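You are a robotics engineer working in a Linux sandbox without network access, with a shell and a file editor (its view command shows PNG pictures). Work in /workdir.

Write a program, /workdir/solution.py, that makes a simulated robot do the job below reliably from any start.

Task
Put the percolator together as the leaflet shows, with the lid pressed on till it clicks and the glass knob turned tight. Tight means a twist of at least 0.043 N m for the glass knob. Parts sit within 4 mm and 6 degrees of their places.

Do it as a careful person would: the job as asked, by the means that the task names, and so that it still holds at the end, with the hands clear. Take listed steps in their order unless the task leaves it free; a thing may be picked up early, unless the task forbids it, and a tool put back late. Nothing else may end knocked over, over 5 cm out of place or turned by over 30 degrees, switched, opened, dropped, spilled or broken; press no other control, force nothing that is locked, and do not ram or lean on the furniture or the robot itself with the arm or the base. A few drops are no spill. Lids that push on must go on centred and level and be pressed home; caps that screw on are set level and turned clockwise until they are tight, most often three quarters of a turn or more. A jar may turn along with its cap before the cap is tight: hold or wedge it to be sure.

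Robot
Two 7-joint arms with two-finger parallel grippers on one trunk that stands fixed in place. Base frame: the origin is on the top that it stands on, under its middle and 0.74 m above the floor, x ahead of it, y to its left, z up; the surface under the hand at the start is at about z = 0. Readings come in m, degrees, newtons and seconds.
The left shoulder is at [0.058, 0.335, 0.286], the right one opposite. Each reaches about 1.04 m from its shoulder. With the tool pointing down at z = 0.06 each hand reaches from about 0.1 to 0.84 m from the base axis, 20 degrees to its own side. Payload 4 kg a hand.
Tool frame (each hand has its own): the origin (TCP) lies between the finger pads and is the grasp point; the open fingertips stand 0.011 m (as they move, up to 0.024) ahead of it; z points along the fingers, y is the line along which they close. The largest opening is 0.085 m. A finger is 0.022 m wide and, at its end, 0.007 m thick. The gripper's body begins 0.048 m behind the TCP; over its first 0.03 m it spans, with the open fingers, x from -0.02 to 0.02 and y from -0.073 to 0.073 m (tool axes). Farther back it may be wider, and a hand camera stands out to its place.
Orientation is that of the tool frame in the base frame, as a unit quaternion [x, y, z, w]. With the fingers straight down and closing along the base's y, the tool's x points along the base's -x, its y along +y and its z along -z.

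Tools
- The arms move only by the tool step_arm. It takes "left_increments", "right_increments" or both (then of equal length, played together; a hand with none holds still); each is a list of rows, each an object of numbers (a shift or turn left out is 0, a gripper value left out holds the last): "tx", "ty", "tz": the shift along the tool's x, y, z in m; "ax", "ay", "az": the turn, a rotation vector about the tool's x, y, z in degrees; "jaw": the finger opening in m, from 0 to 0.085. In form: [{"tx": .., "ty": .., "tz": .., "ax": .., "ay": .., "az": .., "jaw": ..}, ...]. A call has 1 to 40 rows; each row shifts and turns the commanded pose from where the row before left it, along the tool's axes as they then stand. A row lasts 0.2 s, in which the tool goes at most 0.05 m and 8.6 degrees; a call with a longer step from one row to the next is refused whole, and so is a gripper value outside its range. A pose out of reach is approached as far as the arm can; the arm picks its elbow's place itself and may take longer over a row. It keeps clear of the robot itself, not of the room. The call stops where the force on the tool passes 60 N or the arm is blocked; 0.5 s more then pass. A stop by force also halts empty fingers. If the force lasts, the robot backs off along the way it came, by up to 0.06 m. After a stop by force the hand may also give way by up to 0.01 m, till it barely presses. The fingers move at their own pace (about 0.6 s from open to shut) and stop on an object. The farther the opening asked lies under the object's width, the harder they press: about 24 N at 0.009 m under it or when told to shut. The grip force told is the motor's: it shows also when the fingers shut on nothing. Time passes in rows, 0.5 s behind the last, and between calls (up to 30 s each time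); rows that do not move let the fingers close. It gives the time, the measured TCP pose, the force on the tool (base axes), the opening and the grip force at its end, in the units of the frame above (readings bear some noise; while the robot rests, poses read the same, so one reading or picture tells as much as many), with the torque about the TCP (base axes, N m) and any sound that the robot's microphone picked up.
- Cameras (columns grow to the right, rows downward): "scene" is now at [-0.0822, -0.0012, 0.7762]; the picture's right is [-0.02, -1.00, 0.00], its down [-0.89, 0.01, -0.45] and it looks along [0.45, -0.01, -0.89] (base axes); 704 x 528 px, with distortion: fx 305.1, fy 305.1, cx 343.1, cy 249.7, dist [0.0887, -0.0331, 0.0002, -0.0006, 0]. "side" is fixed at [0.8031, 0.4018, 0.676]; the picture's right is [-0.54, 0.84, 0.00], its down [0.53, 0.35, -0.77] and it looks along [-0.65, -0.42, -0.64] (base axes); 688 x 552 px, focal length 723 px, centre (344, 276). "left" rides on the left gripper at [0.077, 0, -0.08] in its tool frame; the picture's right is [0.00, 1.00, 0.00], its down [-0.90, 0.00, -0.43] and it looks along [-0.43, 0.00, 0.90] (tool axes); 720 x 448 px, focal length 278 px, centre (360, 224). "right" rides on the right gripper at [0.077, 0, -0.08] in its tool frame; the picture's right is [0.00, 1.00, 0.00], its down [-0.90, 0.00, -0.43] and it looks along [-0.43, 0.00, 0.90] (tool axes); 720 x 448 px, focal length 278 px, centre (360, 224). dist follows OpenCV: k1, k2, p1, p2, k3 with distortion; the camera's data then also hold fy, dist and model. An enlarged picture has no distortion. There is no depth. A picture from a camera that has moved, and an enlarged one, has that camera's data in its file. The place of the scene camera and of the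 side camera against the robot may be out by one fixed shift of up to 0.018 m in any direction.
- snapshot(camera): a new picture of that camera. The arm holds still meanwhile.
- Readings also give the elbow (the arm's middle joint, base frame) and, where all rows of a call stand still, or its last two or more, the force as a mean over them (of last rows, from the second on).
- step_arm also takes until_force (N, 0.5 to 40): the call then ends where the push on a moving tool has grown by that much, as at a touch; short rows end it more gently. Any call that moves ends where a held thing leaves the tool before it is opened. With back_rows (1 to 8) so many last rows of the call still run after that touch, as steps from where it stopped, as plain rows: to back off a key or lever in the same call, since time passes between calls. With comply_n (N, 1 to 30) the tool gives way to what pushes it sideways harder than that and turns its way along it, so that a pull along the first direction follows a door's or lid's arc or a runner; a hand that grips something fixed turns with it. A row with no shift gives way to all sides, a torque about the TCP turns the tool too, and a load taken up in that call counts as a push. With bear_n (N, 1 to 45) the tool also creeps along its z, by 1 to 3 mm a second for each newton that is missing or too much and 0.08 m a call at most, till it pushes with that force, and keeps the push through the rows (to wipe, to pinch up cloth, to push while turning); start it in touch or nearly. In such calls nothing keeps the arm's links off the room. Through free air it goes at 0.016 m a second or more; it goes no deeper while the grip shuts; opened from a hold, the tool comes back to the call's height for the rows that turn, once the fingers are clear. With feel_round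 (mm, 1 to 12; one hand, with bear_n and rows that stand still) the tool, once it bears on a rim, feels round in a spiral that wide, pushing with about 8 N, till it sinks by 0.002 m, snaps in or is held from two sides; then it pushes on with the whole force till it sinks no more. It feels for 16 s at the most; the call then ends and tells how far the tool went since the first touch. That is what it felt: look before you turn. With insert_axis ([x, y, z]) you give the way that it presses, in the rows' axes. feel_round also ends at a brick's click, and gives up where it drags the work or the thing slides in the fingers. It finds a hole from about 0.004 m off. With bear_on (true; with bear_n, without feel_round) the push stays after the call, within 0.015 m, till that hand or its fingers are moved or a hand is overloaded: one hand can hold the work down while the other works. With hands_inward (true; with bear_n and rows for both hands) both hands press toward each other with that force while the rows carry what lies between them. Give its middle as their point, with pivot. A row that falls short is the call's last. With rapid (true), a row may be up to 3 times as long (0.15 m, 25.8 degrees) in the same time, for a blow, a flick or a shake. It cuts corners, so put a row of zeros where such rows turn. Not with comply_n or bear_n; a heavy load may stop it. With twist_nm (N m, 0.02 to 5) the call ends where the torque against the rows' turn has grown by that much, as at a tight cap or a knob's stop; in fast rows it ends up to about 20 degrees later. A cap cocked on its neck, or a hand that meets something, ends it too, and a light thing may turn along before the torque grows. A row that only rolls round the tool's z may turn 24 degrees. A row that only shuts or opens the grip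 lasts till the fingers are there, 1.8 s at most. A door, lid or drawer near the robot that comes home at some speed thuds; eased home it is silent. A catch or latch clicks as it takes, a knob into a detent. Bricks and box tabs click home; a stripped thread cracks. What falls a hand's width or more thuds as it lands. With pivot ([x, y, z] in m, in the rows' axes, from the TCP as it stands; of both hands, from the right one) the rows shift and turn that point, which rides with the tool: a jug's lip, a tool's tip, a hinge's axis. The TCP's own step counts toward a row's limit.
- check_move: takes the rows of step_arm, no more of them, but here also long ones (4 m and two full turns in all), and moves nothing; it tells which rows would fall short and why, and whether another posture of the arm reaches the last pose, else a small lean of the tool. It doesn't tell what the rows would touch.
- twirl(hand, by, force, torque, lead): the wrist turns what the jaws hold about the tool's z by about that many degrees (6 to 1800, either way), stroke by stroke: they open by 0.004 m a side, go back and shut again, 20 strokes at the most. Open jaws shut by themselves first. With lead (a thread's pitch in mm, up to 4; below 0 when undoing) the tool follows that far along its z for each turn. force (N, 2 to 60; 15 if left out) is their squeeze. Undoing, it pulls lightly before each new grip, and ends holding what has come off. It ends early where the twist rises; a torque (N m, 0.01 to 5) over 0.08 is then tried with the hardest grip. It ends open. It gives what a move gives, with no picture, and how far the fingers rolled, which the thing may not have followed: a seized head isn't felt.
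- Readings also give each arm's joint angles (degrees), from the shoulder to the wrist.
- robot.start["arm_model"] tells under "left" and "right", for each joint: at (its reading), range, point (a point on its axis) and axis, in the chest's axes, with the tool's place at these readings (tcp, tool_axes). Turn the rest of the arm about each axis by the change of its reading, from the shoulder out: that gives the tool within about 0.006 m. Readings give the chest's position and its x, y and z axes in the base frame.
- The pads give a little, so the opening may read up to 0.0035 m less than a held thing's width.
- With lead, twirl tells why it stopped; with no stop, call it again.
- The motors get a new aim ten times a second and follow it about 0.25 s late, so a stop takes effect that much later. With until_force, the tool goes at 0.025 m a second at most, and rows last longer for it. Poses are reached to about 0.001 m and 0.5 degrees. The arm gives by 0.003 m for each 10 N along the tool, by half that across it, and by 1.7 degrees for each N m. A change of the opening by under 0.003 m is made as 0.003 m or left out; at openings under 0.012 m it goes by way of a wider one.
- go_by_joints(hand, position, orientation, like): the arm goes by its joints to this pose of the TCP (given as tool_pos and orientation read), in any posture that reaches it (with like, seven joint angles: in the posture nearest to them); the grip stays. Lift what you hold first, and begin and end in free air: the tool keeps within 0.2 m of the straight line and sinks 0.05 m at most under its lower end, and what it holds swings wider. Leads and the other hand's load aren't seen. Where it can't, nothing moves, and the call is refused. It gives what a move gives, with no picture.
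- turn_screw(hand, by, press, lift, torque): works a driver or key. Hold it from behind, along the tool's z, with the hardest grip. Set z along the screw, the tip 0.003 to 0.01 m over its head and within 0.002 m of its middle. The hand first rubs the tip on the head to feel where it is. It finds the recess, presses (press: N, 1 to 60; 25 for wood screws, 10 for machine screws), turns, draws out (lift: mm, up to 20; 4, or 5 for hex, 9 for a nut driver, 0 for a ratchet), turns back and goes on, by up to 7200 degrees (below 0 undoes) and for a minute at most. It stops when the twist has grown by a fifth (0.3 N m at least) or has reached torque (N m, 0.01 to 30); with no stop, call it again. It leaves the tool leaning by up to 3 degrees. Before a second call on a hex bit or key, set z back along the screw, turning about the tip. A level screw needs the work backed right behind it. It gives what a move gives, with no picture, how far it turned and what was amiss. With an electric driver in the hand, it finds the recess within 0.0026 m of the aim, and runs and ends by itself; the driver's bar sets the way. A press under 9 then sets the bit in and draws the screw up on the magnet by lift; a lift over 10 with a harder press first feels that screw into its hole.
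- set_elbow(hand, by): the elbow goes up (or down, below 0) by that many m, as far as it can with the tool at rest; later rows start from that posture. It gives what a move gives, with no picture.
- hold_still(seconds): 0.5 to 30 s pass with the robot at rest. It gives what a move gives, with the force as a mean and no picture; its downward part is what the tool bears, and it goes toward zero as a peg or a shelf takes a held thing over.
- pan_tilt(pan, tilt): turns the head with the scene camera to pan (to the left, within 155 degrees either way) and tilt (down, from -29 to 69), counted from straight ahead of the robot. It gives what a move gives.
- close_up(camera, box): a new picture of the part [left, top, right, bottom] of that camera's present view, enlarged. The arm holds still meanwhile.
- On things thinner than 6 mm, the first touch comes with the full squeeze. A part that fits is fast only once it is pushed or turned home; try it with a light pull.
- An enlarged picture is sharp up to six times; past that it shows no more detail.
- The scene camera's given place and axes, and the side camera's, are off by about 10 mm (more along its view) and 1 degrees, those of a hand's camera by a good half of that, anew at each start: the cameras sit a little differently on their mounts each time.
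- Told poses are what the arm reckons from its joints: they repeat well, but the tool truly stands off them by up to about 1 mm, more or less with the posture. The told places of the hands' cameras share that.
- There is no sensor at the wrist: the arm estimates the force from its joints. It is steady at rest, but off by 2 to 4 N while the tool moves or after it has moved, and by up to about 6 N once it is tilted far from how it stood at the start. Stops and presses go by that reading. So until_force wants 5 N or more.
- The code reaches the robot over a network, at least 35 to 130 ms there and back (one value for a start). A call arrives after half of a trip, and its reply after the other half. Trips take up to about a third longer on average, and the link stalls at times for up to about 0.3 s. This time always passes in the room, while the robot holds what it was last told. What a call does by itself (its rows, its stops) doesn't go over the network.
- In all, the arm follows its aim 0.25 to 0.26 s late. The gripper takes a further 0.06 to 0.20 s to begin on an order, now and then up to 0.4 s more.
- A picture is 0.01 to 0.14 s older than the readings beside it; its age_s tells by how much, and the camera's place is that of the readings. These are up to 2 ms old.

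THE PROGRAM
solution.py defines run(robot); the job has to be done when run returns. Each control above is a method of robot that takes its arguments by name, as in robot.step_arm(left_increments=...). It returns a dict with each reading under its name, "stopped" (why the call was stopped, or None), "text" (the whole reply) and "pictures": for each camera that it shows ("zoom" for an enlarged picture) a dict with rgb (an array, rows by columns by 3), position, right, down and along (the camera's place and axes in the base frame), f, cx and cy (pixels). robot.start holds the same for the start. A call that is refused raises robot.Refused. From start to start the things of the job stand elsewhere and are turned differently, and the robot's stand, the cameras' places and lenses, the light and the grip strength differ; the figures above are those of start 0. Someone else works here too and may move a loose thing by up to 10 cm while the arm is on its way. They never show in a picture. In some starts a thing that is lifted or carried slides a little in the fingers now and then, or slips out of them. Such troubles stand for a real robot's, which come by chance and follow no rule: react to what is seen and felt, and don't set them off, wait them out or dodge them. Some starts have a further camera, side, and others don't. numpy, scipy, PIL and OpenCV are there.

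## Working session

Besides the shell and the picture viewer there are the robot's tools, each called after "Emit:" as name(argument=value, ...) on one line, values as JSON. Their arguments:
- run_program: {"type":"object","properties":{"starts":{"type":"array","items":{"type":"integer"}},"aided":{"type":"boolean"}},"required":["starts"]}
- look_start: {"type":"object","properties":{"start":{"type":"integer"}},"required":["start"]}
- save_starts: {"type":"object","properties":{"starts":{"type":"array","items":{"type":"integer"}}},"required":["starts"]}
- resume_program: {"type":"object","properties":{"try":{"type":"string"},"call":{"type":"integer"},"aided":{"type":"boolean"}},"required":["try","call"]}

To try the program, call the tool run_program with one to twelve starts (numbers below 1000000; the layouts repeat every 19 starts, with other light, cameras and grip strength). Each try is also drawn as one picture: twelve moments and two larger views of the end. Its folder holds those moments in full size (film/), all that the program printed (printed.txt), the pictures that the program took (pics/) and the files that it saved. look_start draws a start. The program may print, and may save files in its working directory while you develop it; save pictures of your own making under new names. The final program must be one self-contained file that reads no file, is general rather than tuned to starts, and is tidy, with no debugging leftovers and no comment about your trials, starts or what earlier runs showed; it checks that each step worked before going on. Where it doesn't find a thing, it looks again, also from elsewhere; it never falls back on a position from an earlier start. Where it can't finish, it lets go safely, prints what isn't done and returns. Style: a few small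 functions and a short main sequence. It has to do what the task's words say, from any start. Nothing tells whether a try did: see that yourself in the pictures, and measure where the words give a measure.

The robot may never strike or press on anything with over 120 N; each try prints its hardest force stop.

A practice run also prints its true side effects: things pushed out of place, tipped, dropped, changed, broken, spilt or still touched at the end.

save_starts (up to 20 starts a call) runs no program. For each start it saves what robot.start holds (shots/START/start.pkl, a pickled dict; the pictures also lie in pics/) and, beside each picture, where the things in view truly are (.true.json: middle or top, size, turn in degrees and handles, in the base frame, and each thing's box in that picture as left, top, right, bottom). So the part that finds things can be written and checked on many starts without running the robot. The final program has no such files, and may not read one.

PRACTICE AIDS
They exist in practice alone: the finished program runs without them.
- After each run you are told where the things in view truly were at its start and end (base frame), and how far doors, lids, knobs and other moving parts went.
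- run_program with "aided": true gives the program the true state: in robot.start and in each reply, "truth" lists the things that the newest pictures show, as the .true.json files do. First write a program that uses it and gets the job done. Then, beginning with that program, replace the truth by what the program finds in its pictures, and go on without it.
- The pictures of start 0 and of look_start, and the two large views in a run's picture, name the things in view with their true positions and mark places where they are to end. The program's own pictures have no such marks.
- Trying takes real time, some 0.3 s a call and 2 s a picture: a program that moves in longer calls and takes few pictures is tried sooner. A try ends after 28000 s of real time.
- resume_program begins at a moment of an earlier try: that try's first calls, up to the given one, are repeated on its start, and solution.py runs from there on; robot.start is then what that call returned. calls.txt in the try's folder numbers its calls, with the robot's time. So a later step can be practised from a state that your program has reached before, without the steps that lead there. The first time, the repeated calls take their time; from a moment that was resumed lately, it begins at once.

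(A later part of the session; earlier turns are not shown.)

View /workdir/w/a.png

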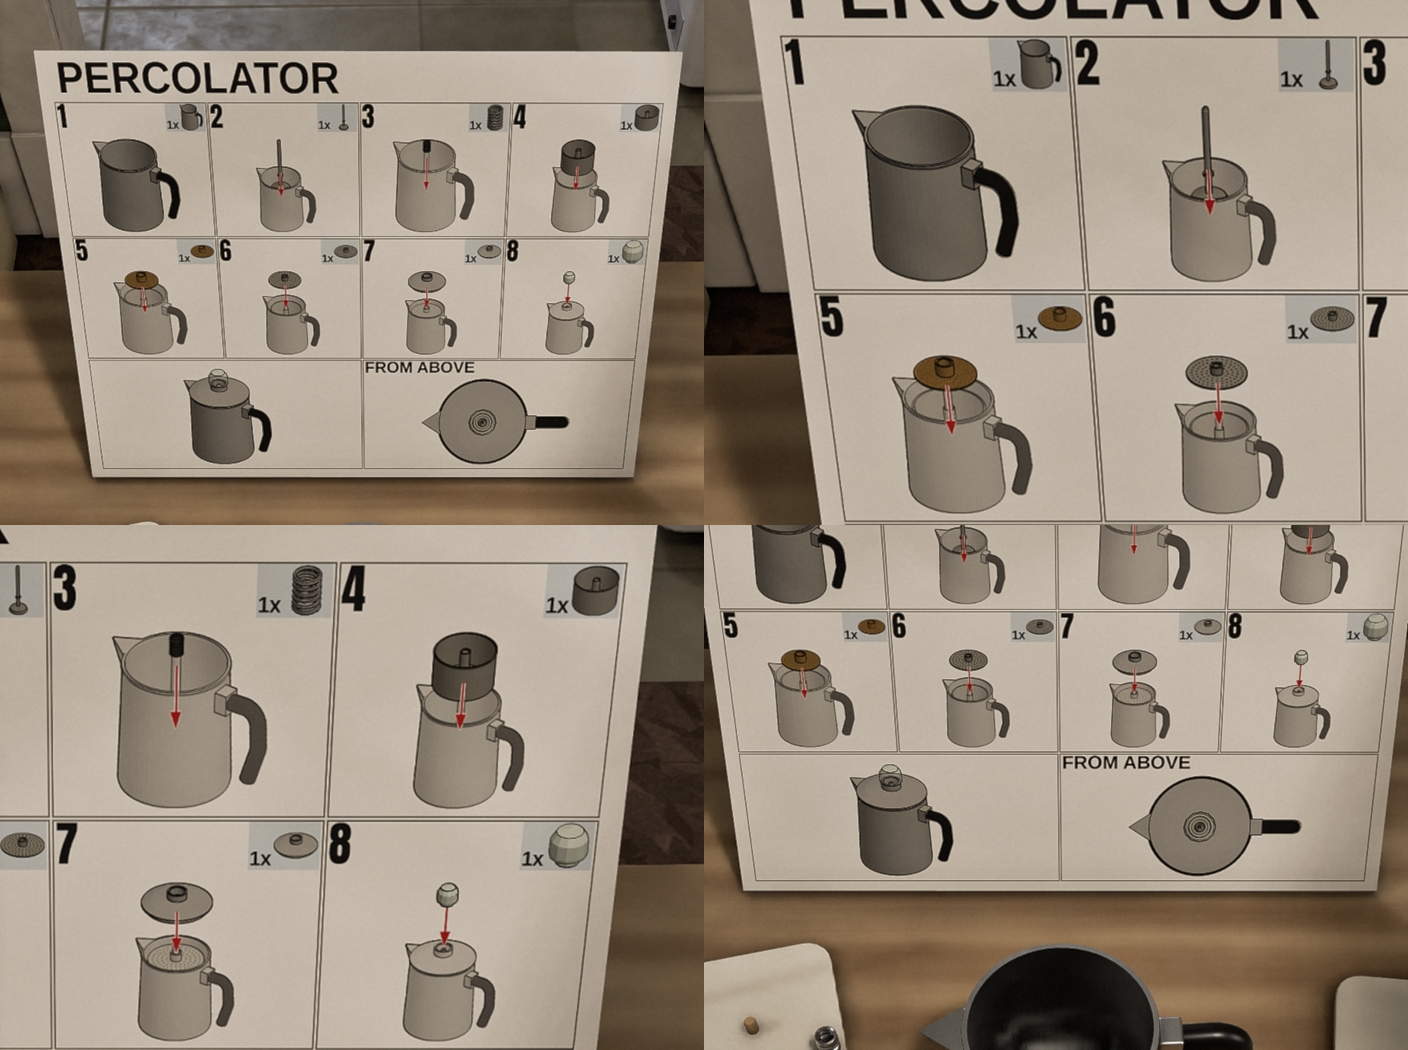

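View /workdir/w/b.png

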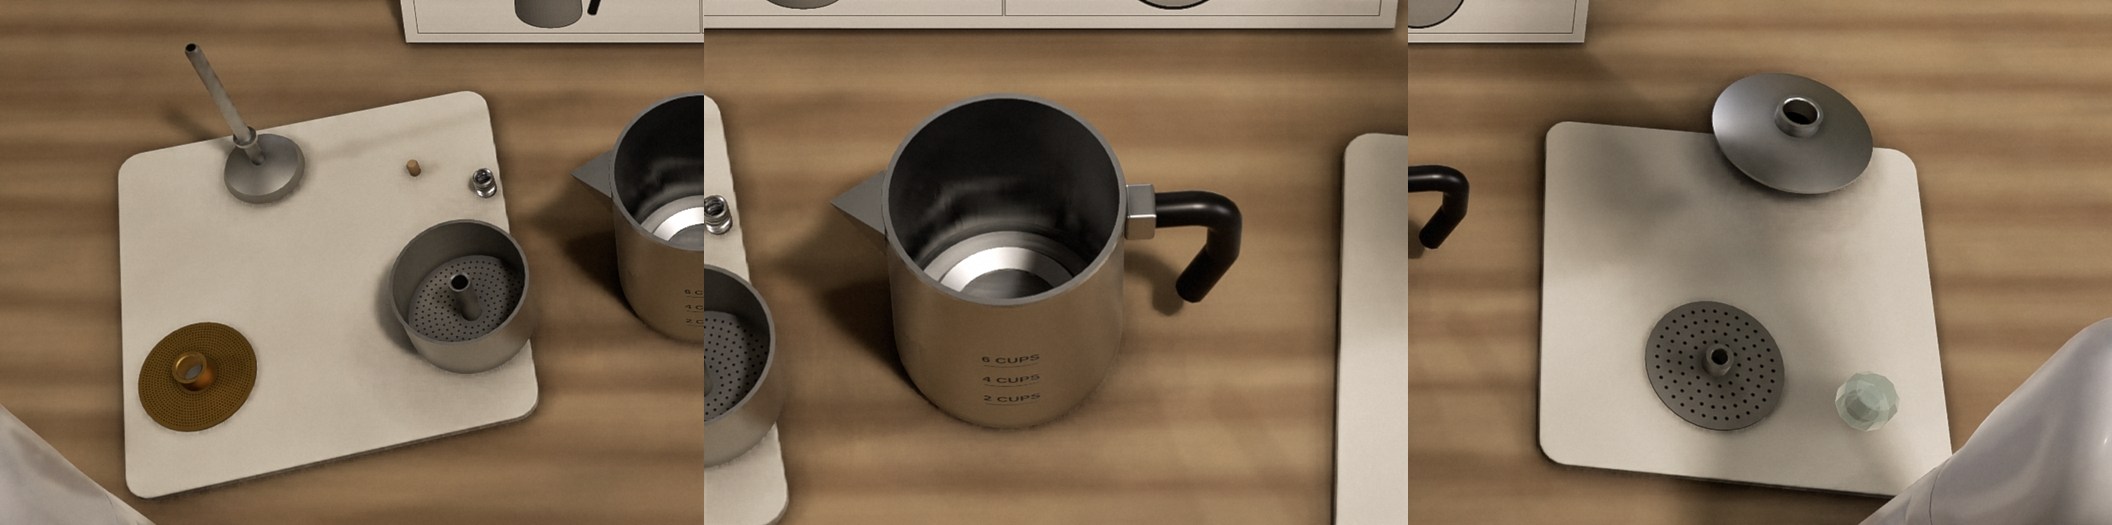

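View /workdir/w/c.png

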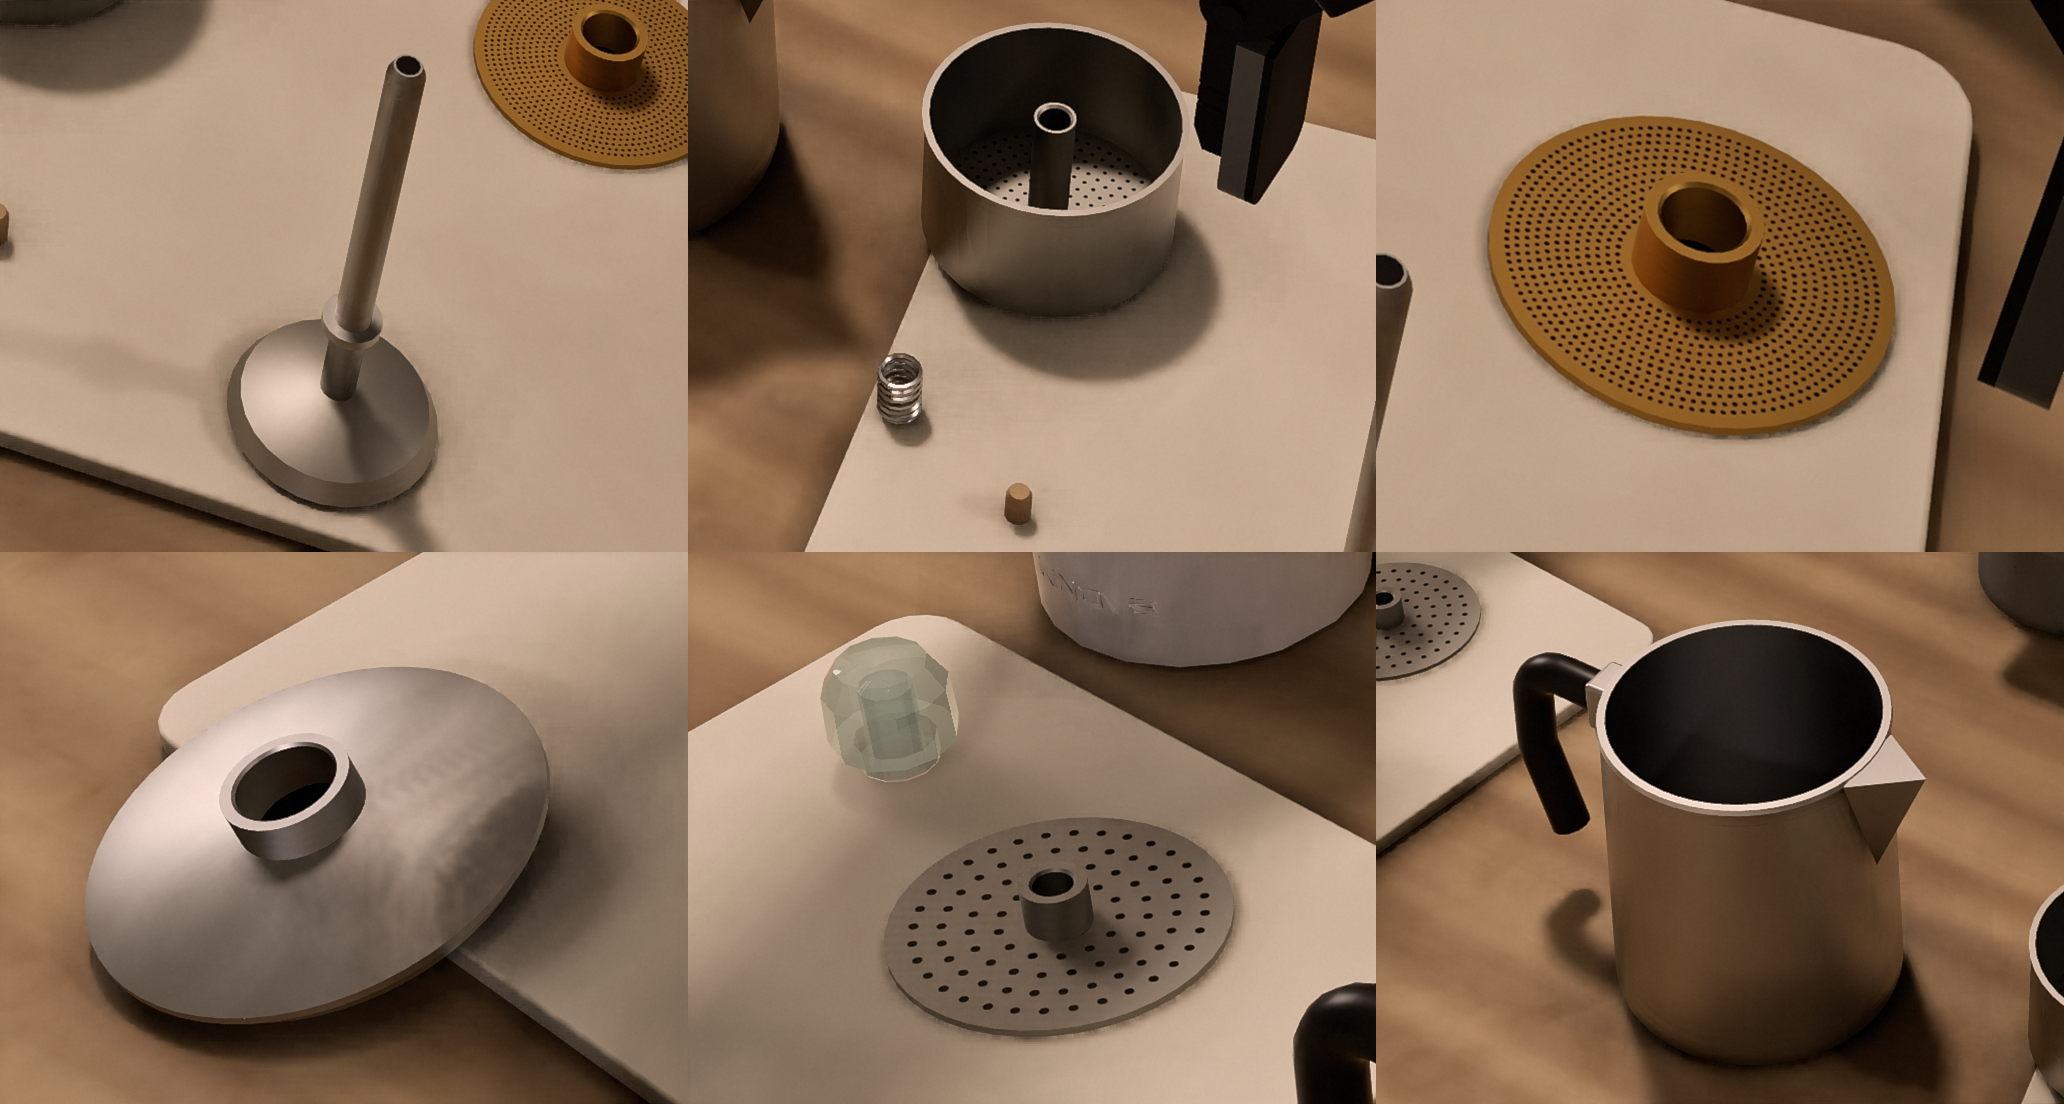

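View /workdir/runs/003_start0/film.png

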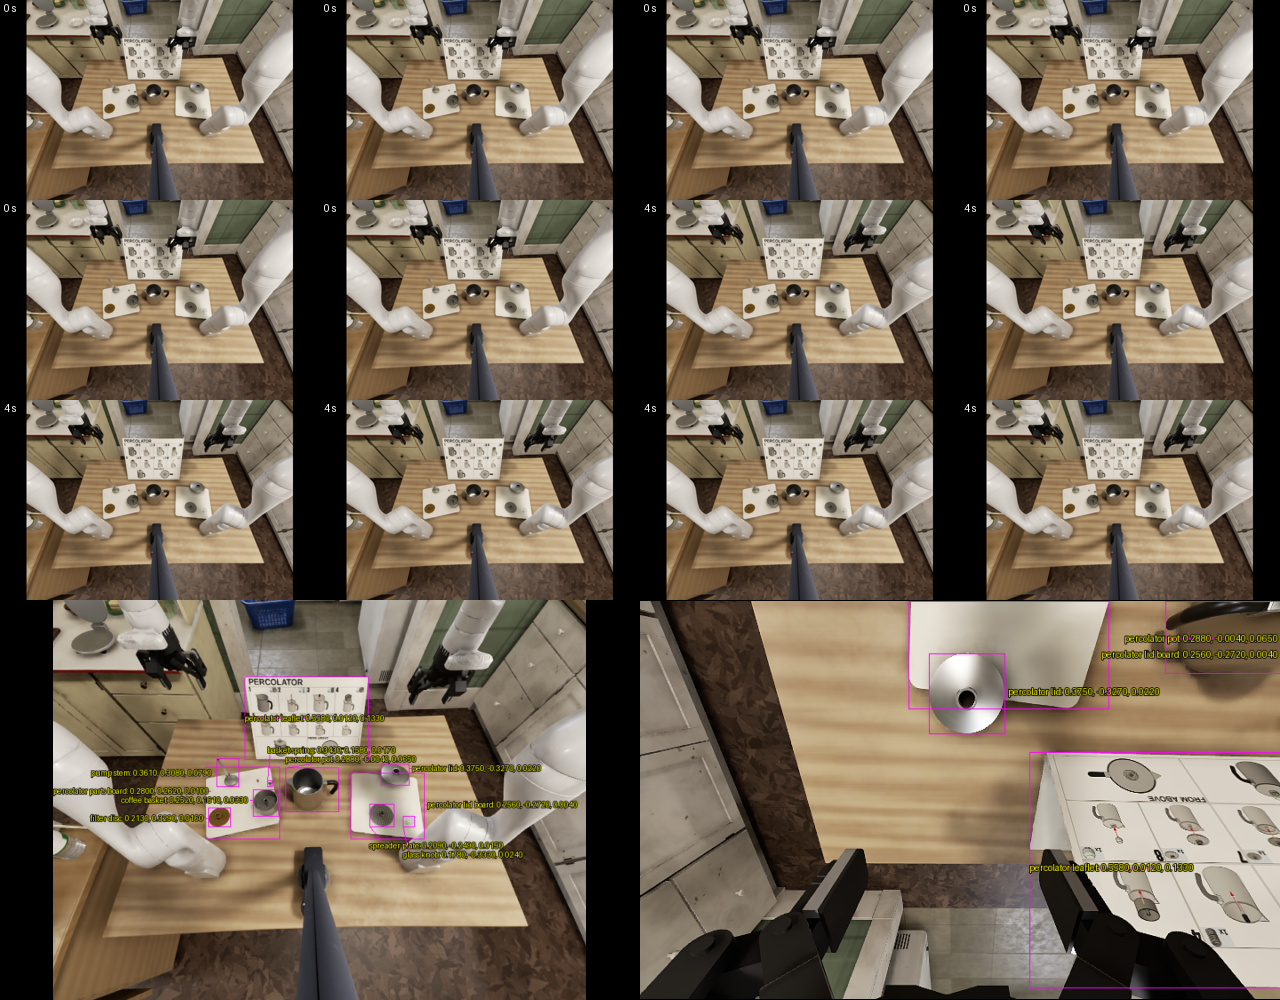

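```bash
mkdir -p /workdir/dev; cd /workdir; cat > dev/x0.py <<'E'
import numpy as np, cv2, pickle, time
from scipy.spatial.transform import Rotation as Rot, Slerp
DOWN=np.diag([-1.,1,-1])
def ori(yaw=0,lean=0):
    return Rot.from_euler('z',yaw,degrees=True).as_matrix()@DOWN@Rot.from_euler('y',lean,degrees=True).as_matrix()
class Arm:
    def __init__(s,robot,h):
        s.r=robot;s.h=h;s.last=robot.start
    def pose(s):
        return np.array(s.last[s.h+'_tool_pos']),Rot.from_quat(s.last[s.h+'_orientation']).as_matrix()
    def rows(s,p1,R1,step=0.04,ang=8):
        p0,R0=s.pose()
        rv=Rot.from_matrix(R0.T@R1).as_rotvec(degrees=True)
        n=int(max(1,np.ceil(np.linalg.norm(p1-p0)/step),np.ceil(np.linalg.norm(rv)/ang)))
        out=[];R=R0
        for k in range(n):
            t=R.T@(p1-p0)/n;a=rv/n
            out.append(dict(zip(('tx','ty','tz','ax','ay','az'),map(float,[*t,*a]))))
            R=R@Rot.from_rotvec(a,degrees=True).as_matrix()
        return out
    def step(s,rows,**k):
        s.last=s.r.step_arm(**{s.h+'_increments':rows},**k)
        if s.last['stopped']: print('STOPPED',s.last['stopped'])
        return s.last
    def go(s,p,R,jaw=None,step=0.04,**k):
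        p=np.array(p,float)
        rows=s.rows(p,R,step)
        if jaw is not None: rows[0]['jaw']=jaw
        s.step(rows,**k)
        q,Q=s.pose()
        print(s.h,'go',p.round(4),'err mm',((q-p)*1e3).round(1),'deg',Rot.from_matrix(R.T@Q).as_rotvec(degrees=True).round(2),'t',s.last['t'],s.last[s.h+'_joint angles'],s.last[s.h+'_ft_force'],s.last[s.h+'_gripper_width'])
        return s.last
def proj(pic,P):
    d=np.asarray(P)-pic['position']
    z=d@pic['along']
    return np.stack([pic['cx']+pic['f']*(d@pic['right'])/z,pic['cy']+pic['f']*(d@pic['down'])/z],-1)
LOG=[]
def handcam(a):
    p,R=a.pose()
    return dict(position=p+R@[.077,0,-.08],right=R@[0,1,0],down=R@[-.9026,0,-.4305],along=R@[-.4305,0,.9026],f=278,cx=360,cy=224)
def shot(a,name,P=None,rad=None):
    if P is None:
        r=a.r.snapshot(camera=a.h); pic=r['pictures'][a.h]
    else:
        c=handcam(a);u,v=proj(c,P);w=rad*278/((np.array(P)-c['position'])@c['along'])
        w=max(w,37);W=w*720/448
        u=np.clip(u,W,720-W);v=np.clip(v,w,448-w)
        r=a.r.close_up(camera=a.h,box=[int(u-W),int(v-w),int(u+W),int(v+w)]); pic=r['pictures']['zoom']
    a.last=r
    LOG.append(dict(name=name,hand=a.h,pic=pic,read={k:v for k,v in r.items() if k!='pictures'}))
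    return pic
def dump():
    pickle.dump(LOG,open('log.pkl','wb'))
def truth(r):
    return {t['name']:t for t in r['truth']}
E
cat dev/x0.py > solution.py; cat >> solution.py <<'E'
def run(robot):
    print(type(robot.start['truth']), str(robot.start['truth'])[:300])
    L=Arm(robot,'left');Rr=Arm(robot,'right')
    Rr.go([0.35,-0.33,0.33],ori())
    L.last=Rr.last
    L.go([0.33,0.25,0.30],ori())
    print(L.last['text'])
    for i in range(3):
        L.step([{}]); print(L.last['left_tool_pos'],L.last['left_orientation'],L.last['t'])
    for i in range(3):
        L.go([0.33,0.25,0.30],ori())
    for i in range(3):
        L.step([{'tx':0.0003}]); print(L.last['left_tool_pos'],L.last['left_orientation'],L.last['t'])
    shot(L,'full')
    for j in (0.085,0.04,0.015,0.0):
        L.step([{'jaw':j}]); print(L.last['left_tool_pos'],L.last['left_gripper_width'],L.last['left_finger_force'],L.last['t'])
        shot(L,'jaw%d'%(j*1000))
    L.step([{'jaw':0.085}])
    pot=np.array([0.283,0.019,0.129])
    for yaw,d,z in ((0,0,0.25),(-60,0,0.25),(-120,0,0.25),(-180,0,0.25),(-90,0.03,0.19),(0,0.03,0.19)):
        R=ori(yaw)
        L.go(np.r_[pot[:2],z]-R[:,0]*d,R)
        shot(L,'pot',pot,0.07)
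    print(robot.check_move(left_increments=[{'tx':-0.8}])['text'])
    print(robot.check_move(left_increments=[{'tx':-0.1}]))
    dump()
E
```

```text
(no output)
```

Emit:
run_program(starts=[0], aided=true)

```text
start 0: the program crashed; ended at 21 s after 23 calls; force stops 0; side effects: none; picture: runs/004_start0/film.png
truly, at the start (base frame, m): percolator pot middle [0.288, -0.004, 0.065], turned -88.0 degrees; pump stem middle [0.361, 0.308, 0.079], turned 107.0 degrees; basket spring middle [0.343, 0.158, 0.017], turned -4.0 degrees; coffee basket middle [0.252, 0.161, 0.033], turned -68.0 degrees; filter disc middle [0.213, 0.329, 0.016], turned -110.0 degrees; spreader plate middle [0.209, -0.249, 0.015], turned -178.0 degrees; percolator lid middle [0.375, -0.327, 0.022], turned -155.0 degrees; glass knob middle [0.178, -0.333, 0.024], turned -97.0 degrees; percolator leaflet middle [0.558, 0.012, 0.133], turned -91.0 degrees; percolator lid board middle [0.256, -0.272, 0.004], turned -97.0 degrees; percolator parts board middle [0.28, 0.262, 0.01], turned -78.0 degrees
truly, at the end (base frame, m): percolator pot middle [0.288, -0.004, 0.065], turned -88.0 degrees; pump stem middle [0.361, 0.308, 0.079], turned 107.0 degrees; basket spring middle [0.343, 0.158, 0.017], turned -4.0 degrees; coffee basket middle [0.252, 0.161, 0.033], turned -68.0 degrees; filter disc middle [0.213, 0.329, 0.016], turned -110.0 degrees; spreader plate middle [0.209, -0.249, 0.015], turned -178.0 degrees; percolator lid middle [0.375, -0.327, 0.022], turned -155.0 degrees; glass knob middle [0.178, -0.333, 0.024], turned -97.0 degrees; percolator leaflet middle [0.558, 0.012, 0.133], turned -91.0 degrees; percolator lid board middle [0.256,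 -0.272, 0.004], turned -97.0 degrees; percolator parts board middle [0.28, 0.262, 0.01], turned -78.0 degrees
on: [-0.001, 1.0, 0.001, 0.002]
left_ft_force: [-1.0, -0.3, 0.9]
left_moment: [0.06, 0.02, 0.13]
left_gripper_width: 0.0853
left_finger_force: 0.1
left_joint angles: [-43.3, -2.3, -56.5, 109.3, -1.9, 71.8, 167.4]
left_elbow: [0.038, 0.321, 0.706]
right_tool_pos: [0.3495, -0.3294, 0.3308]
right_orientation: [-0.001, 1.0, 0.0, 0.0]
right_ft_force: [0.6, 1.9, 0.5]
right_moment: [-0.32, 0.03, -0.04]
right_gripper_width: 0.0853
right_finger_force: 0.1
right_joint angles: [-75.0, 27.1, -105.7, 103.1, 26.1, 85.3, 145.3]
right_elbow: [0.095, -0.513, 0.663]
left joints allow a turn about the tool's z of: [0.0, -360.0]
chest position: [0.0001, -0.0, 0.2858]
chest axes: [[1.0, 0.0, 0.0], [0.0, 1.0, 0.0], [0.0, 0.0, 1.0]]
head pan, tilt: [-0.9, 63.2]
[0.3305, 0.2496, 0.2996] [0.0, 1.0, 0.0, 0.0] 5.5
[0.3305, 0.2497, 0.2996] [0.0, 1.0, 0.0, 0.0] 6.3
[0.3305, 0.2497, 0.2996] [0.0, 1.0, 0.0, 0.0] 7.0
left go [0.33 0.25 0.3 ] err mm [-0.4  1.   0.7] deg [0. 0. 0.] t 7.8 [-43.3, -2.3, -56.2, 109.0, -2.0, 72.3, 167.7] [-0.5, -1.8, -0.3] 0.0853
left go [0.33 0.25 0.3 ] err mm [-0.4 -0.4 -0.4] deg [0. 0. 0.] t 8.6 [-43.1, -2.0, -56.4, 109.1, -1.8, 72.1, 167.3] [-1.0, -0.1, -0.3] 0.0853
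left go [0.33 0.25 0.3 ] err mm [-0.4 -0.3 -0.2] deg [0. 0. 0.] t 9.3 [-43.1, -2.1, -56.4, 109.1, -1.8, 72.1, 167.3] [-0.9, -0.2, -0.4] 0.0853
[0.3296, 0.2497, 0.2998] [0.0, 1.0, 0.0, 0.0] 10.1
[0.3297, 0.2497, 0.2997] [0.0, 1.0, 0.0, 0.0] 10.8
[0.3296, 0.2497, 0.2997] [0.0, 1.0, 0.0, 0.0] 11.6
[0.3297, 0.2497, 0.2997] 0.0853 0.1 12.4
[0.3296, 0.2497, 0.2997] 0.0395 0.1 13.9
[0.3296, 0.2497, 0.2997] 0.0148 0.0 15.3
[0.3296, 0.2497, 0.2997] 0.0 19.3 16.4
left go [0.283 0.019 0.25 ] err mm [0.7 0.4 0.5] deg [0. 0. 0.] t 20.8 [12.8, 22.6, -56.5, 100.5, 20.2, 67.9, 104.9] [-0.7, -0.2, -0.1] 0.0853
Traceback (most recent call last):
  File "solution.py", line 77, in run
    L.go(np.r_[pot[:2],z]-R[:,0]*d,R)
    ~~~~^^^^^^^^^^^^^^^^^^^^^^^^^^^^^
  File "solution.py", line 27, in go
    rows=s.rows(p,R,step)
  File "solution.py", line 12, in rows
    p0,R0=s.pose()
          ~~~~~~^^
  File "solution.py", line 10, in pose
    return np.array(s.last[s.h+'_tool_pos']),Rot.from_quat(s.last[s.h+'_orientation']).as_matrix()
                    ~~~~~~^^^^^^^^^^^^^^^^^
KeyError: 'left_tool_pos'
```

```bash
cd /workdir; sed -i 's/^    a.last=r$/    pass/; s/read={k:v for k,v in r.items() if k!=.pictures.}/read={k:v for k,v in a.last.items() if k!="pictures"},truth=r.get("truth"),text=r["text"]/' dev/x0.py; cat dev/x0.py > solution.py; cat >> solution.py <<'E'
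def run(robot):
    L=Arm(robot,'left');Rr=Arm(robot,'right')
    Rr.go([0.35,-0.33,0.33],ori())
    L.last=Rr.last
    L.go([0.30,0.25,0.30],ori())
    shot(L,'full')
    for j in (0.04,0.015,0.0):
        L.step([{'jaw':j}])
        shot(L,'jaw%d'%(j*1000))
    L.step([{'jaw':0.085}])
    pot=np.array([0.287,0.019,0.129])
    for yaw,d,z in ((0,0,0.25),(-60,0,0.25),(-120,0,0.25),(-180,0,0.25),(-90,0.03,0.19),(0,0.03,0.19),(0,0.07,0.25)):
        R=ori(yaw)
        L.go(np.r_[pot[:2],z]-R[:,0]*d,R)
        shot(L,'pot',pot,0.07)
    L.go([0.3,0.2,0.25],ori())
    for name,P,rad,z in (('stem',[0.361,0.308,0.08],0.08,0.2),('spring',[0.343,0.158,0.017],0.02,0.09),('basket',[0.252,0.161,0.04],0.06,0.12),('filter',[0.213,0.329,0.016],0.05,0.08)):
        P=np.array(P)
        for yaw,d in ((0,-0.0),(-70,0.0),(-70,0.06)):
            R=ori(yaw)
            L.go(np.r_[P[:2],0.2]-R[:,0]*d,R)
            L.go(np.r_[P[:2],z]-R[:,0]*d,R)
            shot(L,name,P,rad)
        L.go(np.r_[P[:2],0.2],R)
    L.go([0.3,0.3,0.3],ori())
    Rr.last=L.last
    for name,P,rad,z in (('lid',[0.375,-0.327,0.022],0.065,0.1),('spreader',[0.209,-0.249,0.015],0.055,0.08),('knob',[0.178,-0.333,0.024],0.025,0.08)):
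        P=np.array(P)
        for yaw,d in ((60,-0.0),(130,0.0),(130,0.06)):
            R=ori(yaw)
            Rr.go(np.r_[P[:2],0.2]-R[:,0]*d,R)
            Rr.go(np.r_[P[:2],z]-R[:,0]*d,R)
            shot(Rr,name,P,rad)
        Rr.go(np.r_[P[:2],0.2],R)
    dump()
    print(robot.check_move(left_increments=[{'tx':-0.8}])['text'])
    print(robot.check_move(left_increments=[{'tx':-0.1}]))
E
```

```text
(no output)
```

Emit:
run_program(starts=[0], aided=true)

```text
start 0: the program ran to its end; ended at 99 s after 98 calls; force stops 0; side effects: none; picture: runs/005_start0/film.png
truly, at the start (base frame, m): percolator pot middle [0.288, -0.004, 0.065], turned -88.0 degrees; pump stem middle [0.361, 0.308, 0.079], turned 107.0 degrees; basket spring middle [0.343, 0.158, 0.017], turned -4.0 degrees; coffee basket middle [0.252, 0.161, 0.033], turned -68.0 degrees; filter disc middle [0.213, 0.329, 0.016], turned -110.0 degrees; spreader plate middle [0.209, -0.249, 0.015], turned -178.0 degrees; percolator lid middle [0.375, -0.327, 0.022], turned -155.0 degrees; glass knob middle [0.178, -0.333, 0.024], turned -97.0 degrees; percolator leaflet middle [0.558, 0.012, 0.133], turned -91.0 degrees; percolator lid board middle [0.256, -0.272, 0.004], turned -97.0 degrees; percolator parts board middle [0.28, 0.262, 0.01], turned -78.0 degrees
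truly, at the end (base frame, m): percolator pot middle [0.287, -0.004, 0.065], turned -88.0 degrees; pump stem middle [0.361, 0.308, 0.079], turned 107.0 degrees; basket spring middle [0.343, 0.158, 0.017], turned -4.0 degrees; coffee basket middle [0.252, 0.161, 0.033], turned -68.0 degrees; filter disc middle [0.213, 0.329, 0.016], turned -110.0 degrees; spreader plate middle [0.209, -0.249, 0.015], turned -178.0 degrees; percolator lid middle [0.375, -0.327, 0.022], turned -155.0 degrees; glass knob middle [0.178, -0.333, 0.024], turned -97.0 degrees; percolator lid board middle [0.256, -0.272, 0.004], turned -97.0 degrees; percolator parts board middle [0.28, 0.262, 0.01], turned -78.0 degrees; percolator leaflet middle [0.558, 0.012, 0.133], turned -91.0 degrees
 96.5 [-35.5, 65.8, -139.9, 145.0, 36.3, 93.8, 140.8] [-0.8, 0.9, 1.2] 0.0853
right go [ 0.1394 -0.287   0.2   ] err mm [ 49.4 -17.5 -23.3] deg [2.600e-01 1.000e-02 4.649e+01] t 97.3 [-35.5, 65.8, -139.9, 145.0, 36.3, 93.8, 140.8] [-0.9, 0.9, 1.2] 0.0853
right go [ 0.1394 -0.287   0.08  ] err mm [ 49.4 -17.5  96.7] deg [2.600e-01 1.000e-02 4.649e+01] t 98.1 [-35.5, 65.8, -139.9, 145.0, 36.3, 93.8, 140.8] [-0.8, 0.9, 1.3] 0.0853
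right go [ 0.178 -0.333  0.2  ] err mm [ 10.8  28.5 -23.3] deg [2.600e-01 1.000e-02 4.649e+01] t 98.9 [-35.5, 65.8, -139.9, 145.0, 36.3, 93.8, 140.8] [-0.7, 0.8, 1.2] 0.0853
left hand would fall short: row 1 (row 1: joint 4, 7 at its end (1 is at the shoulder); short by 0.381 m and 0.0 degrees; no clear posture reaches the last pose from here)
{'stopped': None, 'text': 'every row is in reach', 'every row is in reach': '', 'truth': [{'name': 'percolator pot', 'centre': [0.287, -0.004, 0.065], 'size': [0.184, 0.113, 0.129], 'yaw': -88.0, 'tilt': 0, 'foot_top_z': [0.0, 0.129]}, {'name': 'pump stem', 'centre': [0.361, 0.308, 0.079], 'size': [0.054, 0.054, 0.142], 'yaw': 107.0, 'tilt': 0, 'foot_top_z': [0.008, 0.15]}, {'name': 'basket spring', 'centre': [0.343, 0.158, 0.017], 'size': [0.015, 0.014, 0.018], 'yaw': -4.0, 'tilt': 0, 'foot_top_z': [0.008, 0.026]}, {'name': 'coffee basket', 'centre': [0.252, 0.161, 0.033], 'size': [0.086, 0.086, 0.05], 'yaw': -68.0, 'tilt': 0, 'foot_top_z': [0.008, 0.058]}, {'name': 'filter disc', 'centre': [0.213, 0.329, 0.016], 'size': [0.075, 0.075, 0.016], 'yaw': -110.0, 'tilt': 0, 'foot_top_z': [0.008, 0.024]}, {'name': 'spreader plate', 'centre': [0.209, -0.249, 0.015], 'size': [0.089, 0.089, 0.014], 'yaw': -178.0, 'tilt': 0, 'foot_top_z': [0.008, 0.022]}, {'name': 'percolator lid', 'centre': [0.375, -0.327, 0.022], 'size': [0.107, 0.107, 0.028], 'yaw': -155.0, 'tilt': 10, 'foot_top_z': [-0.004, 0.048]}, {'name': 'glass knob', 'centre': [0.178, -0.333, 0.024], 'size': [0.034, 0.034, 0.031], 'yaw': -97.0, 'tilt': 0, 'foot_top_z': [0.008, 0.039]}, {'name': 'percolator lid board', 'centre': [0.256, -0.272, 0.004], 'size': [0.25, 0.245, 0.008], 'yaw': -97.0, 'tilt': 0, 'foot_top_z': [0.0, 0.008]}, {'name': 'percolator parts board', 'centre': [0.28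, 0.262, 0.01], 'size': [0.25, 0.245, 0.019], 'yaw': -78.0, 'tilt': 0, 'foot_top_z': [0.0, 0.019]}, {'name': 'percolator leaflet', 'centre': [0.558, 0.012, 0.133], 'size': [0.42, 0.193, 0.265], 'yaw': -91.0, 'tilt': 0, 'foot_top_z': [0.0, 0.265]}], 'pictures': {}}
```

```bash
cd /workdir; cat runs/005_start0/printed.txt | cut -c1-220
```

```text
right go [ 0.35 -0.33  0.33] err mm [-0.2 -0.3  0.5] deg [ 0.   -0.11 -0.11] t 3.4 [-75.1, 27.3, -105.8, 103.2, 26.3, 85.2, 145.3] [0.4, 2.0, 0.7] 0.0853
left go [0.3  0.25 0.3 ] err mm [0.1 0.  0. ] deg [ 0.   -0.23  0.  ] t 5.0 [-43.9, -9.7, -51.6, 112.7, -7.9, 73.3, 175.0] [0.8, -1.4, -0.6] 0.0853
left go [0.287 0.019 0.25 ] err mm [-0.7  0.9  1.1] deg [ 0.   -0.11  0.  ] t 13.3 [11.9, 23.2, -57.8, 100.2, 21.1, 68.3, 104.4] [-2.2, -1.4, -0.8] 0.0853
left go [0.287 0.019 0.25 ] err mm [ 0.3 -0.4 -0.2] deg [ 0.2  -0.11  0.  ] t 15.7 [4.9, 32.0, -74.4, 99.9, 32.0, 73.2, 153.2] [-2.1, -1.2, -1.2] 0.0853
left go [0.287 0.019 0.25 ] err mm [0.2 0.6 0.8] deg [ 0.06 -0.1   0.16] t 18.0 [13.7, 72.0, -120.9, 100.2, 64.4, 115.1, 175.4] [-3.3, -1.8, -0.1] 0.0853
left go [0.287 0.019 0.25 ] err mm [-1.   0.3  0.1] deg [ -0.     0.24 -58.41] t 19.0 [15.2, 73.5, -122.7, 100.3, 65.3, 117.5, 175.2] [-0.6, -2.2, 0.8] 0.0853
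left go [ 0.287 -0.011  0.19 ] err mm [-0.3 -0.4 -0.4] deg [0.08 0.24 0.16] t 20.4 [13.4, 69.9, -105.9, 101.9, 66.4, 100.6, 149.8] [-1.7, 1.1, 1.2] 0.0853
left go [0.317 0.019 0.19 ] err mm [ 0.2  0.2 -0.1] deg [ 0.23 -0.23 -0.11] t 24.2 [3.7, 57.6, -93.7, 103.5, 57.9, 85.7, 72.8] [-2.3, -2.7, -0.8] 0.0853
left go [0.357 0.019 0.25 ] err mm [-0.1 -0.7 -0.1] deg [ 0.    0.34 -0.11] t 25.2 [2.4, 55.5, -96.6, 91.6, 54.8, 94.4, 82.5] [-2.6, -3.0, -0.7] 0.0853
left go [0.3  0.2  0.25] err mm [ 0.6  0.7 -0.4] deg [ 0.   -0.34  0.  ] t 26.9 [-29.5, 54.7, -117.4, 117.4, 46.9, 93.9, 81.7] [-1.0, -3.6, -0.1] 0.0853
left go [0.361 0.308 0.2  ] err mm [ 0.5 -0.1 -0.4] deg [0.23 0.23 0.11] t 28.2 [-46.1, 66.5, -114.8, 119.0, 57.0, 98.0, 99.4] [-2.0, -2.8, -0.4] 0.0853
left go [0.361 0.308 0.2  ] err mm [ 0.3 -0.4 -0.3] deg [-0.34  0.11  0.  ] t 29.0 [-45.6, 66.0, -114.5, 119.1, 57.0, 98.1, 99.0] [-2.0, -2.9, -0.7] 0.0853
left go [0.361 0.308 0.2  ] err mm [ 0.3 -0.3  0. ] deg [ 0.19 -0.13  0.05] t 31.4 [-42.6, 71.9, -119.9, 119.2, 58.5, 105.0, 164.2] [-1.4, -1.8, 1.6] 0.0853
left go [0.361 0.308 0.2  ] err mm [ 0.2 -0.2  0.3] deg [ 0.19 -0.13 -0.2 ] t 32.2 [-42.6, 71.7, -119.8, 119.2, 58.4, 104.9, 164.0] [-1.4, -1.5, 1.7] 0.0853
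left go [0.3815 0.2516 0.2   ] err mm [-1.  -0.3 -0.2] deg [-0.56  0.39  0.3 ] t 33.3 [-33.0, 69.3, -114.6, 115.0, 60.7, 102.3, 160.7] [-2.4, -0.3, 0.3] 0.0853
left go [0.3815 0.2516 0.2   ] err mm [ 0.1 -0.1 -0.1] deg [ 0.19 -0.13 -0.2 ] t 34.0 [-33.4, 69.7, -114.7, 114.6, 60.6, 102.2, 160.9] [-3.4, 0.2, 0.1] 0.0853
left go [0.361 0.308 0.2  ] err mm [-0.1  1.2  0.3] deg [ 0.06 -0.32  0.3 ] t 35.1 [-43.0, 71.8, -120.0, 119.3, 58.5, 104.9, 164.7] [0.9, -2.9, -0.3] 0.0853
left go [0.343 0.158 0.2  ] err mm [ 0.5 -0.8 -0.5] deg [-0.57  0.11 -0.23] t 37.4 [-22.7, 49.5, -96.2, 114.1, 50.3, 79.6, 90.2] [1.5, 0.7, -1.8] 0.0853
left go [0.343 0.158 0.09 ] err mm [-0.1  0.  -0.7] deg [ 0.34 -0.11  0.34] t 38.8 [-17.6, 58.2, -83.1, 124.1, 66.0, 67.4, 80.6] [-1.8, -1.3, 1.4] 0.0853
left go [0.343 0.158 0.2  ] err mm [ 0.2  0.1 -0.1] deg [-0.04 -0.25 -0.2 ] t 41.2 [-20.1, 61.2, -107.1, 114.7, 57.0, 91.6, 150.2] [-1.3, -1.0, -1.6] 0.0853
left go [0.343 0.158 0.09 ] err mm [-0.3  0.4  0.3] deg [-0.06  0.32 -0.11] t 42.4 [-16.8, 71.1, -95.2, 123.7, 71.3, 84.0, 143.2] [-1.6, -0.5, 0.5] 0.0853
left go [0.3635 0.1016 0.2   ] err mm [ 0.1 -0.  -0.1] deg [-0.03  0.16 -0.11] t 44.5 [-10.5, 61.9, -102.2, 106.3, 59.6, 92.8, 150.3] [-2.1, -0.2, -1.6] 0.0853
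left go [0.3635 0.1016 0.09  ] err mm [0.1 0.1 0.5] deg [ 0.67 -0.05  0.3 ] t 45.7 [-9.3, 71.7, -92.4, 114.8, 71.9, 84.0, 145.3] [-0.6, -1.3, 5.5] 0.0853
left go [0.343 0.158 0.2  ] err mm [-1.2 -0.3 -0.8] deg [-0.61 -0.27 -0.11] t 47.9 [-19.8, 61.1, -107.2, 115.3, 57.4, 91.5, 149.4] [-0.5, -2.1, -0.8] 0.0853
left go [0.252 0.161 0.2  ] err mm [ 0.3 -0.2  0.7] deg [-0.11  0.   -0.11] t 50.3 [-25.7, 38.5, -101.1, 125.6, 40.8, 69.2, 84.4] [1.4, -2.7, -0.8] 0.0853
left go [0.252 0.161 0.12 ] err mm [-0.6 -0.2 -0.5] deg [0.   0.23 0.  ] t 51.4 [-15.1, 42.1, -84.4, 134.2, 53.7, 55.6, 75.0] [-1.2, -1.0, 1.4] 0.0853
left go [0.252 0.161 0.2  ] err mm [ 0.6  0.  -0.3] deg [ 0.09 -0.07  0.21] t 53.9 [-18.3, 54.3, -111.5, 125.9, 49.4, 84.1, 137.8] [-1.5, -2.4, -1.8] 0.0853
left go [0.252 0.161 0.12 ] err mm [-0.1 -0.1  0. ] deg [-0.03  0.16  0.05] t 54.8 [-12.8, 60.0, -99.4, 134.2, 61.7, 75.8, 129.8] [-1.9, -2.2, 0.3] 0.0853
left go [0.2725 0.1046 0.2   ] err mm [-0.4  0.3  0.4] deg [0.   0.   0.05] t 56.2 [-8.6, 54.5, -104.0, 117.9, 52.5, 84.4, 138.2] [-0.5, -0.7, -1.9] 0.0853
left go [0.2725 0.1046 0.12  ] err mm [ 0.6 -0.1 -0.2] deg [0.07 0.09 0.05] t 57.5 [-4.8, 60.8, -94.1, 125.3, 63.5, 76.7, 131.7] [-1.0, -2.0, 0.5] 0.0853
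left go [0.252 0.161 0.2  ] err mm [-0.7  0.1 -0.4] deg [-0.52 -0.34 -0.52] t 58.8 [-18.2, 53.8, -111.8, 126.5, 49.6, 83.7, 136.4] [-0.2, -2.1, -2.2] 0.0853
left go [0.213 0.329 0.2  ] err mm [  7.7 -31.4   0.5] deg [ 0.    0.34 13.1 ] t 61.0 [-58.2, 49.7, -125.2, 137.3, 39.0, 79.7, 105.7] [-2.6, -2.9, 1.2] 0.0853
left go [0.213 0.329 0.08 ] err mm [  5.  -18.9  70.2] deg [0.   0.34 7.8 ] t 63.7 [-58.9, 48.9, -114.9, 144.8, 46.6, 69.2, 100.8] [-1.7, -2.1, 0.2] 0.0853
left go [0.213 0.329 0.2  ] err mm [  4.9 -18.  -49. ] deg [ -0.14  -0.2  -61.62] t 64.6 [-59.3, 48.9, -115.7, 145.1, 46.7, 69.3, 101.0] [-0.7, -2.8, -0.2] 0.0853
left go [0.213 0.329 0.08 ] err mm [  5.7 -18.1  70. ] deg [  0.21   0.3  -60.71] t 65.4 [-59.7, 48.1, -114.3, 144.8, 46.6, 68.3, 103.5] [-2.0, -1.3, 0.1] 0.0853
left go [0.2335 0.2726 0.2   ] err mm [-0.8 -0.   0.7] deg [-0.07 -0.09  0.3 ] t 67.6 [-41.3, 58.1, -126.8, 135.6, 43.0, 88.8, 145.6] [-1.8, -1.0, -2.6] 0.0853
left go [0.2335 0.2726 0.08  ] err mm [ 0.4  0.5 44.6] deg [-0.57 -0.02 -0.36] t 69.3 [-41.5, 52.0, -105.9, 145.2, 55.6, 67.7, 147.4] [-0.8, -1.3, 0.0] 0.0853
left go [0.213 0.329 0.2  ] err mm [0.7 0.1 0.3] deg [ 0.24 -0.45  0.21] t 70.5 [-59.1, 59.1, -132.9, 138.7, 38.9, 89.4, 158.2] [-2.5, -1.3, -1.1] 0.0853
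left go [0.3 0.3 0.3] err mm [ 1.1 -0.8  0.4] deg [-0.46  0.34 -0.11] t 72.9 [-68.9, 35.8, -117.3, 113.4, 31.4, 86.2, 123.6] [-1.4, -2.2, -1.5] 0.0853
right go [ 0.375 -0.327  0.2  ] err mm [-0.5  0.8 -0.3] deg [-0.27  0.24  0.25] t 75.2 [-51.6, 60.6, -108.1, 116.9, 55.5, 91.3, 169.3] [0.9, -1.7, 1.6] 0.0853
right go [ 0.375 -0.327  0.1  ] err mm [-0.6  0.   0.1] deg [ 0.06 -0.1   0.16] t 76.5 [-49.0, 68.7, -96.4, 126.1, 69.0, 82.4, 162.9] [0.7, 0.4, 0.5] 0.0853
right go [ 0.375 -0.327  0.2  ] err mm [ -0.4   0.9 -62.2] deg [ 0.43 -0.2  43.65] t 78.2 [-38.4, 89.3, -124.4, 123.8, 68.8, 117.3, 175.6] [-0.2, -1.4, -0.6] 0.0853
right go [ 0.375 -0.327  0.1  ] err mm [-1.3  1.3 37.1] deg [2.600e-01 1.000e-02 4.365e+01] t 78.9 [-38.3, 89.1, -124.3, 124.0, 68.8, 117.2, 175.3] [0.1, -1.0, -0.8] 0.0853
right go [ 0.3364 -0.281   0.2   ] err mm [ 35.2 -43.1 -61.5] deg [ 3.700e-01 -4.000e-02  4.259e+01] t 79.8 [-38.0, 88.9, -124.5, 124.1, 68.3, 117.1, 175.7] [0.5, -0.9, -0.8] 0.0853
right go [ 0.3364 -0.281   0.1   ] err mm [ 34.  -40.8  37.8] deg [ 0.25  0.27 41.78] t 80.6 [-37.5, 88.8, -124.2, 124.4, 68.2, 117.0, 175.7] [0.0, -0.3, -0.9] 0.0853
right go [ 0.375 -0.327  0.2  ] err mm [ -4.7   5.1 -62.3] deg [ 0.25  0.27 41.78] t 81.4 [-37.5, 88.8, -124.2, 124.4, 68.2, 117.0, 175.7] [0.1, -0.3, -1.0] 0.0853
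right go [ 0.209 -0.249  0.2  ] err mm [-1.2 -0.6 -0.5] deg [ 0.64 -0.42 -0.26] t 83.0 [-35.1, 54.1, -127.4, 137.6, 41.0, 84.5, 127.8] [2.7, 0.0, -0.1] 0.0853
right go [ 0.209 -0.249  0.08 ] err mm [-0.7 -0.5 60.3] deg [-0.23  0.4  -0.1 ] t 84.0 [-30.9, 55.9, -114.7, 144.8, 50.7, 75.1, 124.0] [0.1, 0.5, 0.6] 0.0853
right go [ 0.209 -0.249  0.2  ] err mm [-0.6  0.4  0.3] deg [ 0.01 -0.26 -0.1 ] t 86.4 [-16.2, 70.1, -138.9, 137.2, 39.5, 103.1, 173.6] [1.0, -0.8, -0.1] 0.0853
right go [ 0.209 -0.249  0.08 ] err mm [ 0.3  0.  63.3] deg [-0.06  0.15  0.05] t 87.4 [-17.1, 72.2, -128.4, 144.8, 48.4, 95.3, 174.0] [1.0, -0.2, 1.0] 0.0853
right go [ 0.1704 -0.203   0.2   ] err mm [-0.9 -0.6  0. ] deg [0.3  0.11 0.05] t 88.6 [-4.1, 63.3, -133.5, 137.5, 40.8, 95.0, 163.5] [2.1, -1.3, -1.2] 0.0853
right go [ 0.1704 -0.203   0.08  ] err mm [ 0.6  0.3 61. ] deg [-0.1   0.05  0.16] t 90.5 [-12.0, 54.0, -114.0, 144.9, 50.6, 73.1, 175.2] [-0.9, 1.0, 0.5] 0.0853
right go [ 0.209 -0.249  0.2  ] err mm [ 0.7 -0.4 -0.6] deg [ 0.01 -0.51 -0.31] t 91.9 [-17.7, 69.8, -138.1, 137.2, 40.0, 102.3, 175.6] [-0.1, -0.5, -0.3] 0.0853
right go [ 0.178 -0.333  0.2  ] err mm [12.5 35.4 -0.2] deg [  0.22  -0.14 -29.19] t 93.7 [-38.4, 62.2, -140.1, 141.0, 35.0, 93.7, 151.5] [0.2, 1.5, -1.0] 0.0853
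right go [ 0.178 -0.333  0.08 ] err mm [10.8 28.5 96.4] deg [  0.32  -0.08 -23.51] t 94.8 [-35.4, 65.8, -139.8, 145.0, 36.4, 93.8, 140.7] [-0.8, 0.8, 1.4] 0.0853
right go [ 0.178 -0.333  0.2  ] err mm [ 10.8  28.5 -23.3] deg [2.600e-01 1.000e-02 4.649e+01] t 95.7 [-35.5, 65.8, -139.9, 145.0, 36.3, 93.8, 140.8] [-0.8, 0.9, 1.2] 0.0853
right go [ 0.178 -0.333  0.08 ] err mm [10.8 28.5 96.7] deg [2.600e-01 1.000e-02 4.649e+01] t 96.5 [-35.5, 65.8, -139.9, 145.0, 36.3, 93.8, 140.8] [-0.8, 0.9, 1.2] 0.0853
right go [ 0.1394 -0.287   0.2   ] err mm [ 49.4 -17.5 -23.3] deg [2.600e-01 1.000e-02 4.649e+01] t 97.3 [-35.5, 65.8, -139.9, 145.0, 36.3, 93.8, 140.8] [-0.9, 0.9, 1.2] 0.0853
right go [ 0.1394 -0.287   0.08  ] err mm [ 49.4 -17.5  96.7] deg [2.600e-01 1.000e-02 4.649e+01] t 98.1 [-35.5, 65.8, -139.9, 145.0, 36.3, 93.8, 140.8] [-0.8, 0.9, 1.3] 0.0853
right go [ 0.178 -0.333  0.2  ] err mm [ 10.8  28.5 -23.3] deg [2.600e-01 1.000e-02 4.649e+01] t 98.9 [-35.5, 65.8, -139.9, 145.0, 36.3, 93.8, 140.8] [-0.7, 0.8, 1.2] 0.0853
left hand would fall short: row 1 (row 1: joint 4, 7 at its end (1 is at the shoulder); short by 0.381 m and 0.0 degrees; no clear posture reaches the last pose from here)
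{'stopped': None, 'text': 'every row is in reach', 'every row is in reach': '', 'truth': [{'name': 'percolator pot', 'centre': [0.287, -0.004, 0.065], 'size': [0.184, 0.113, 0.129], 'yaw': -88.0, 'tilt': 0, 'foot_top_z':
```

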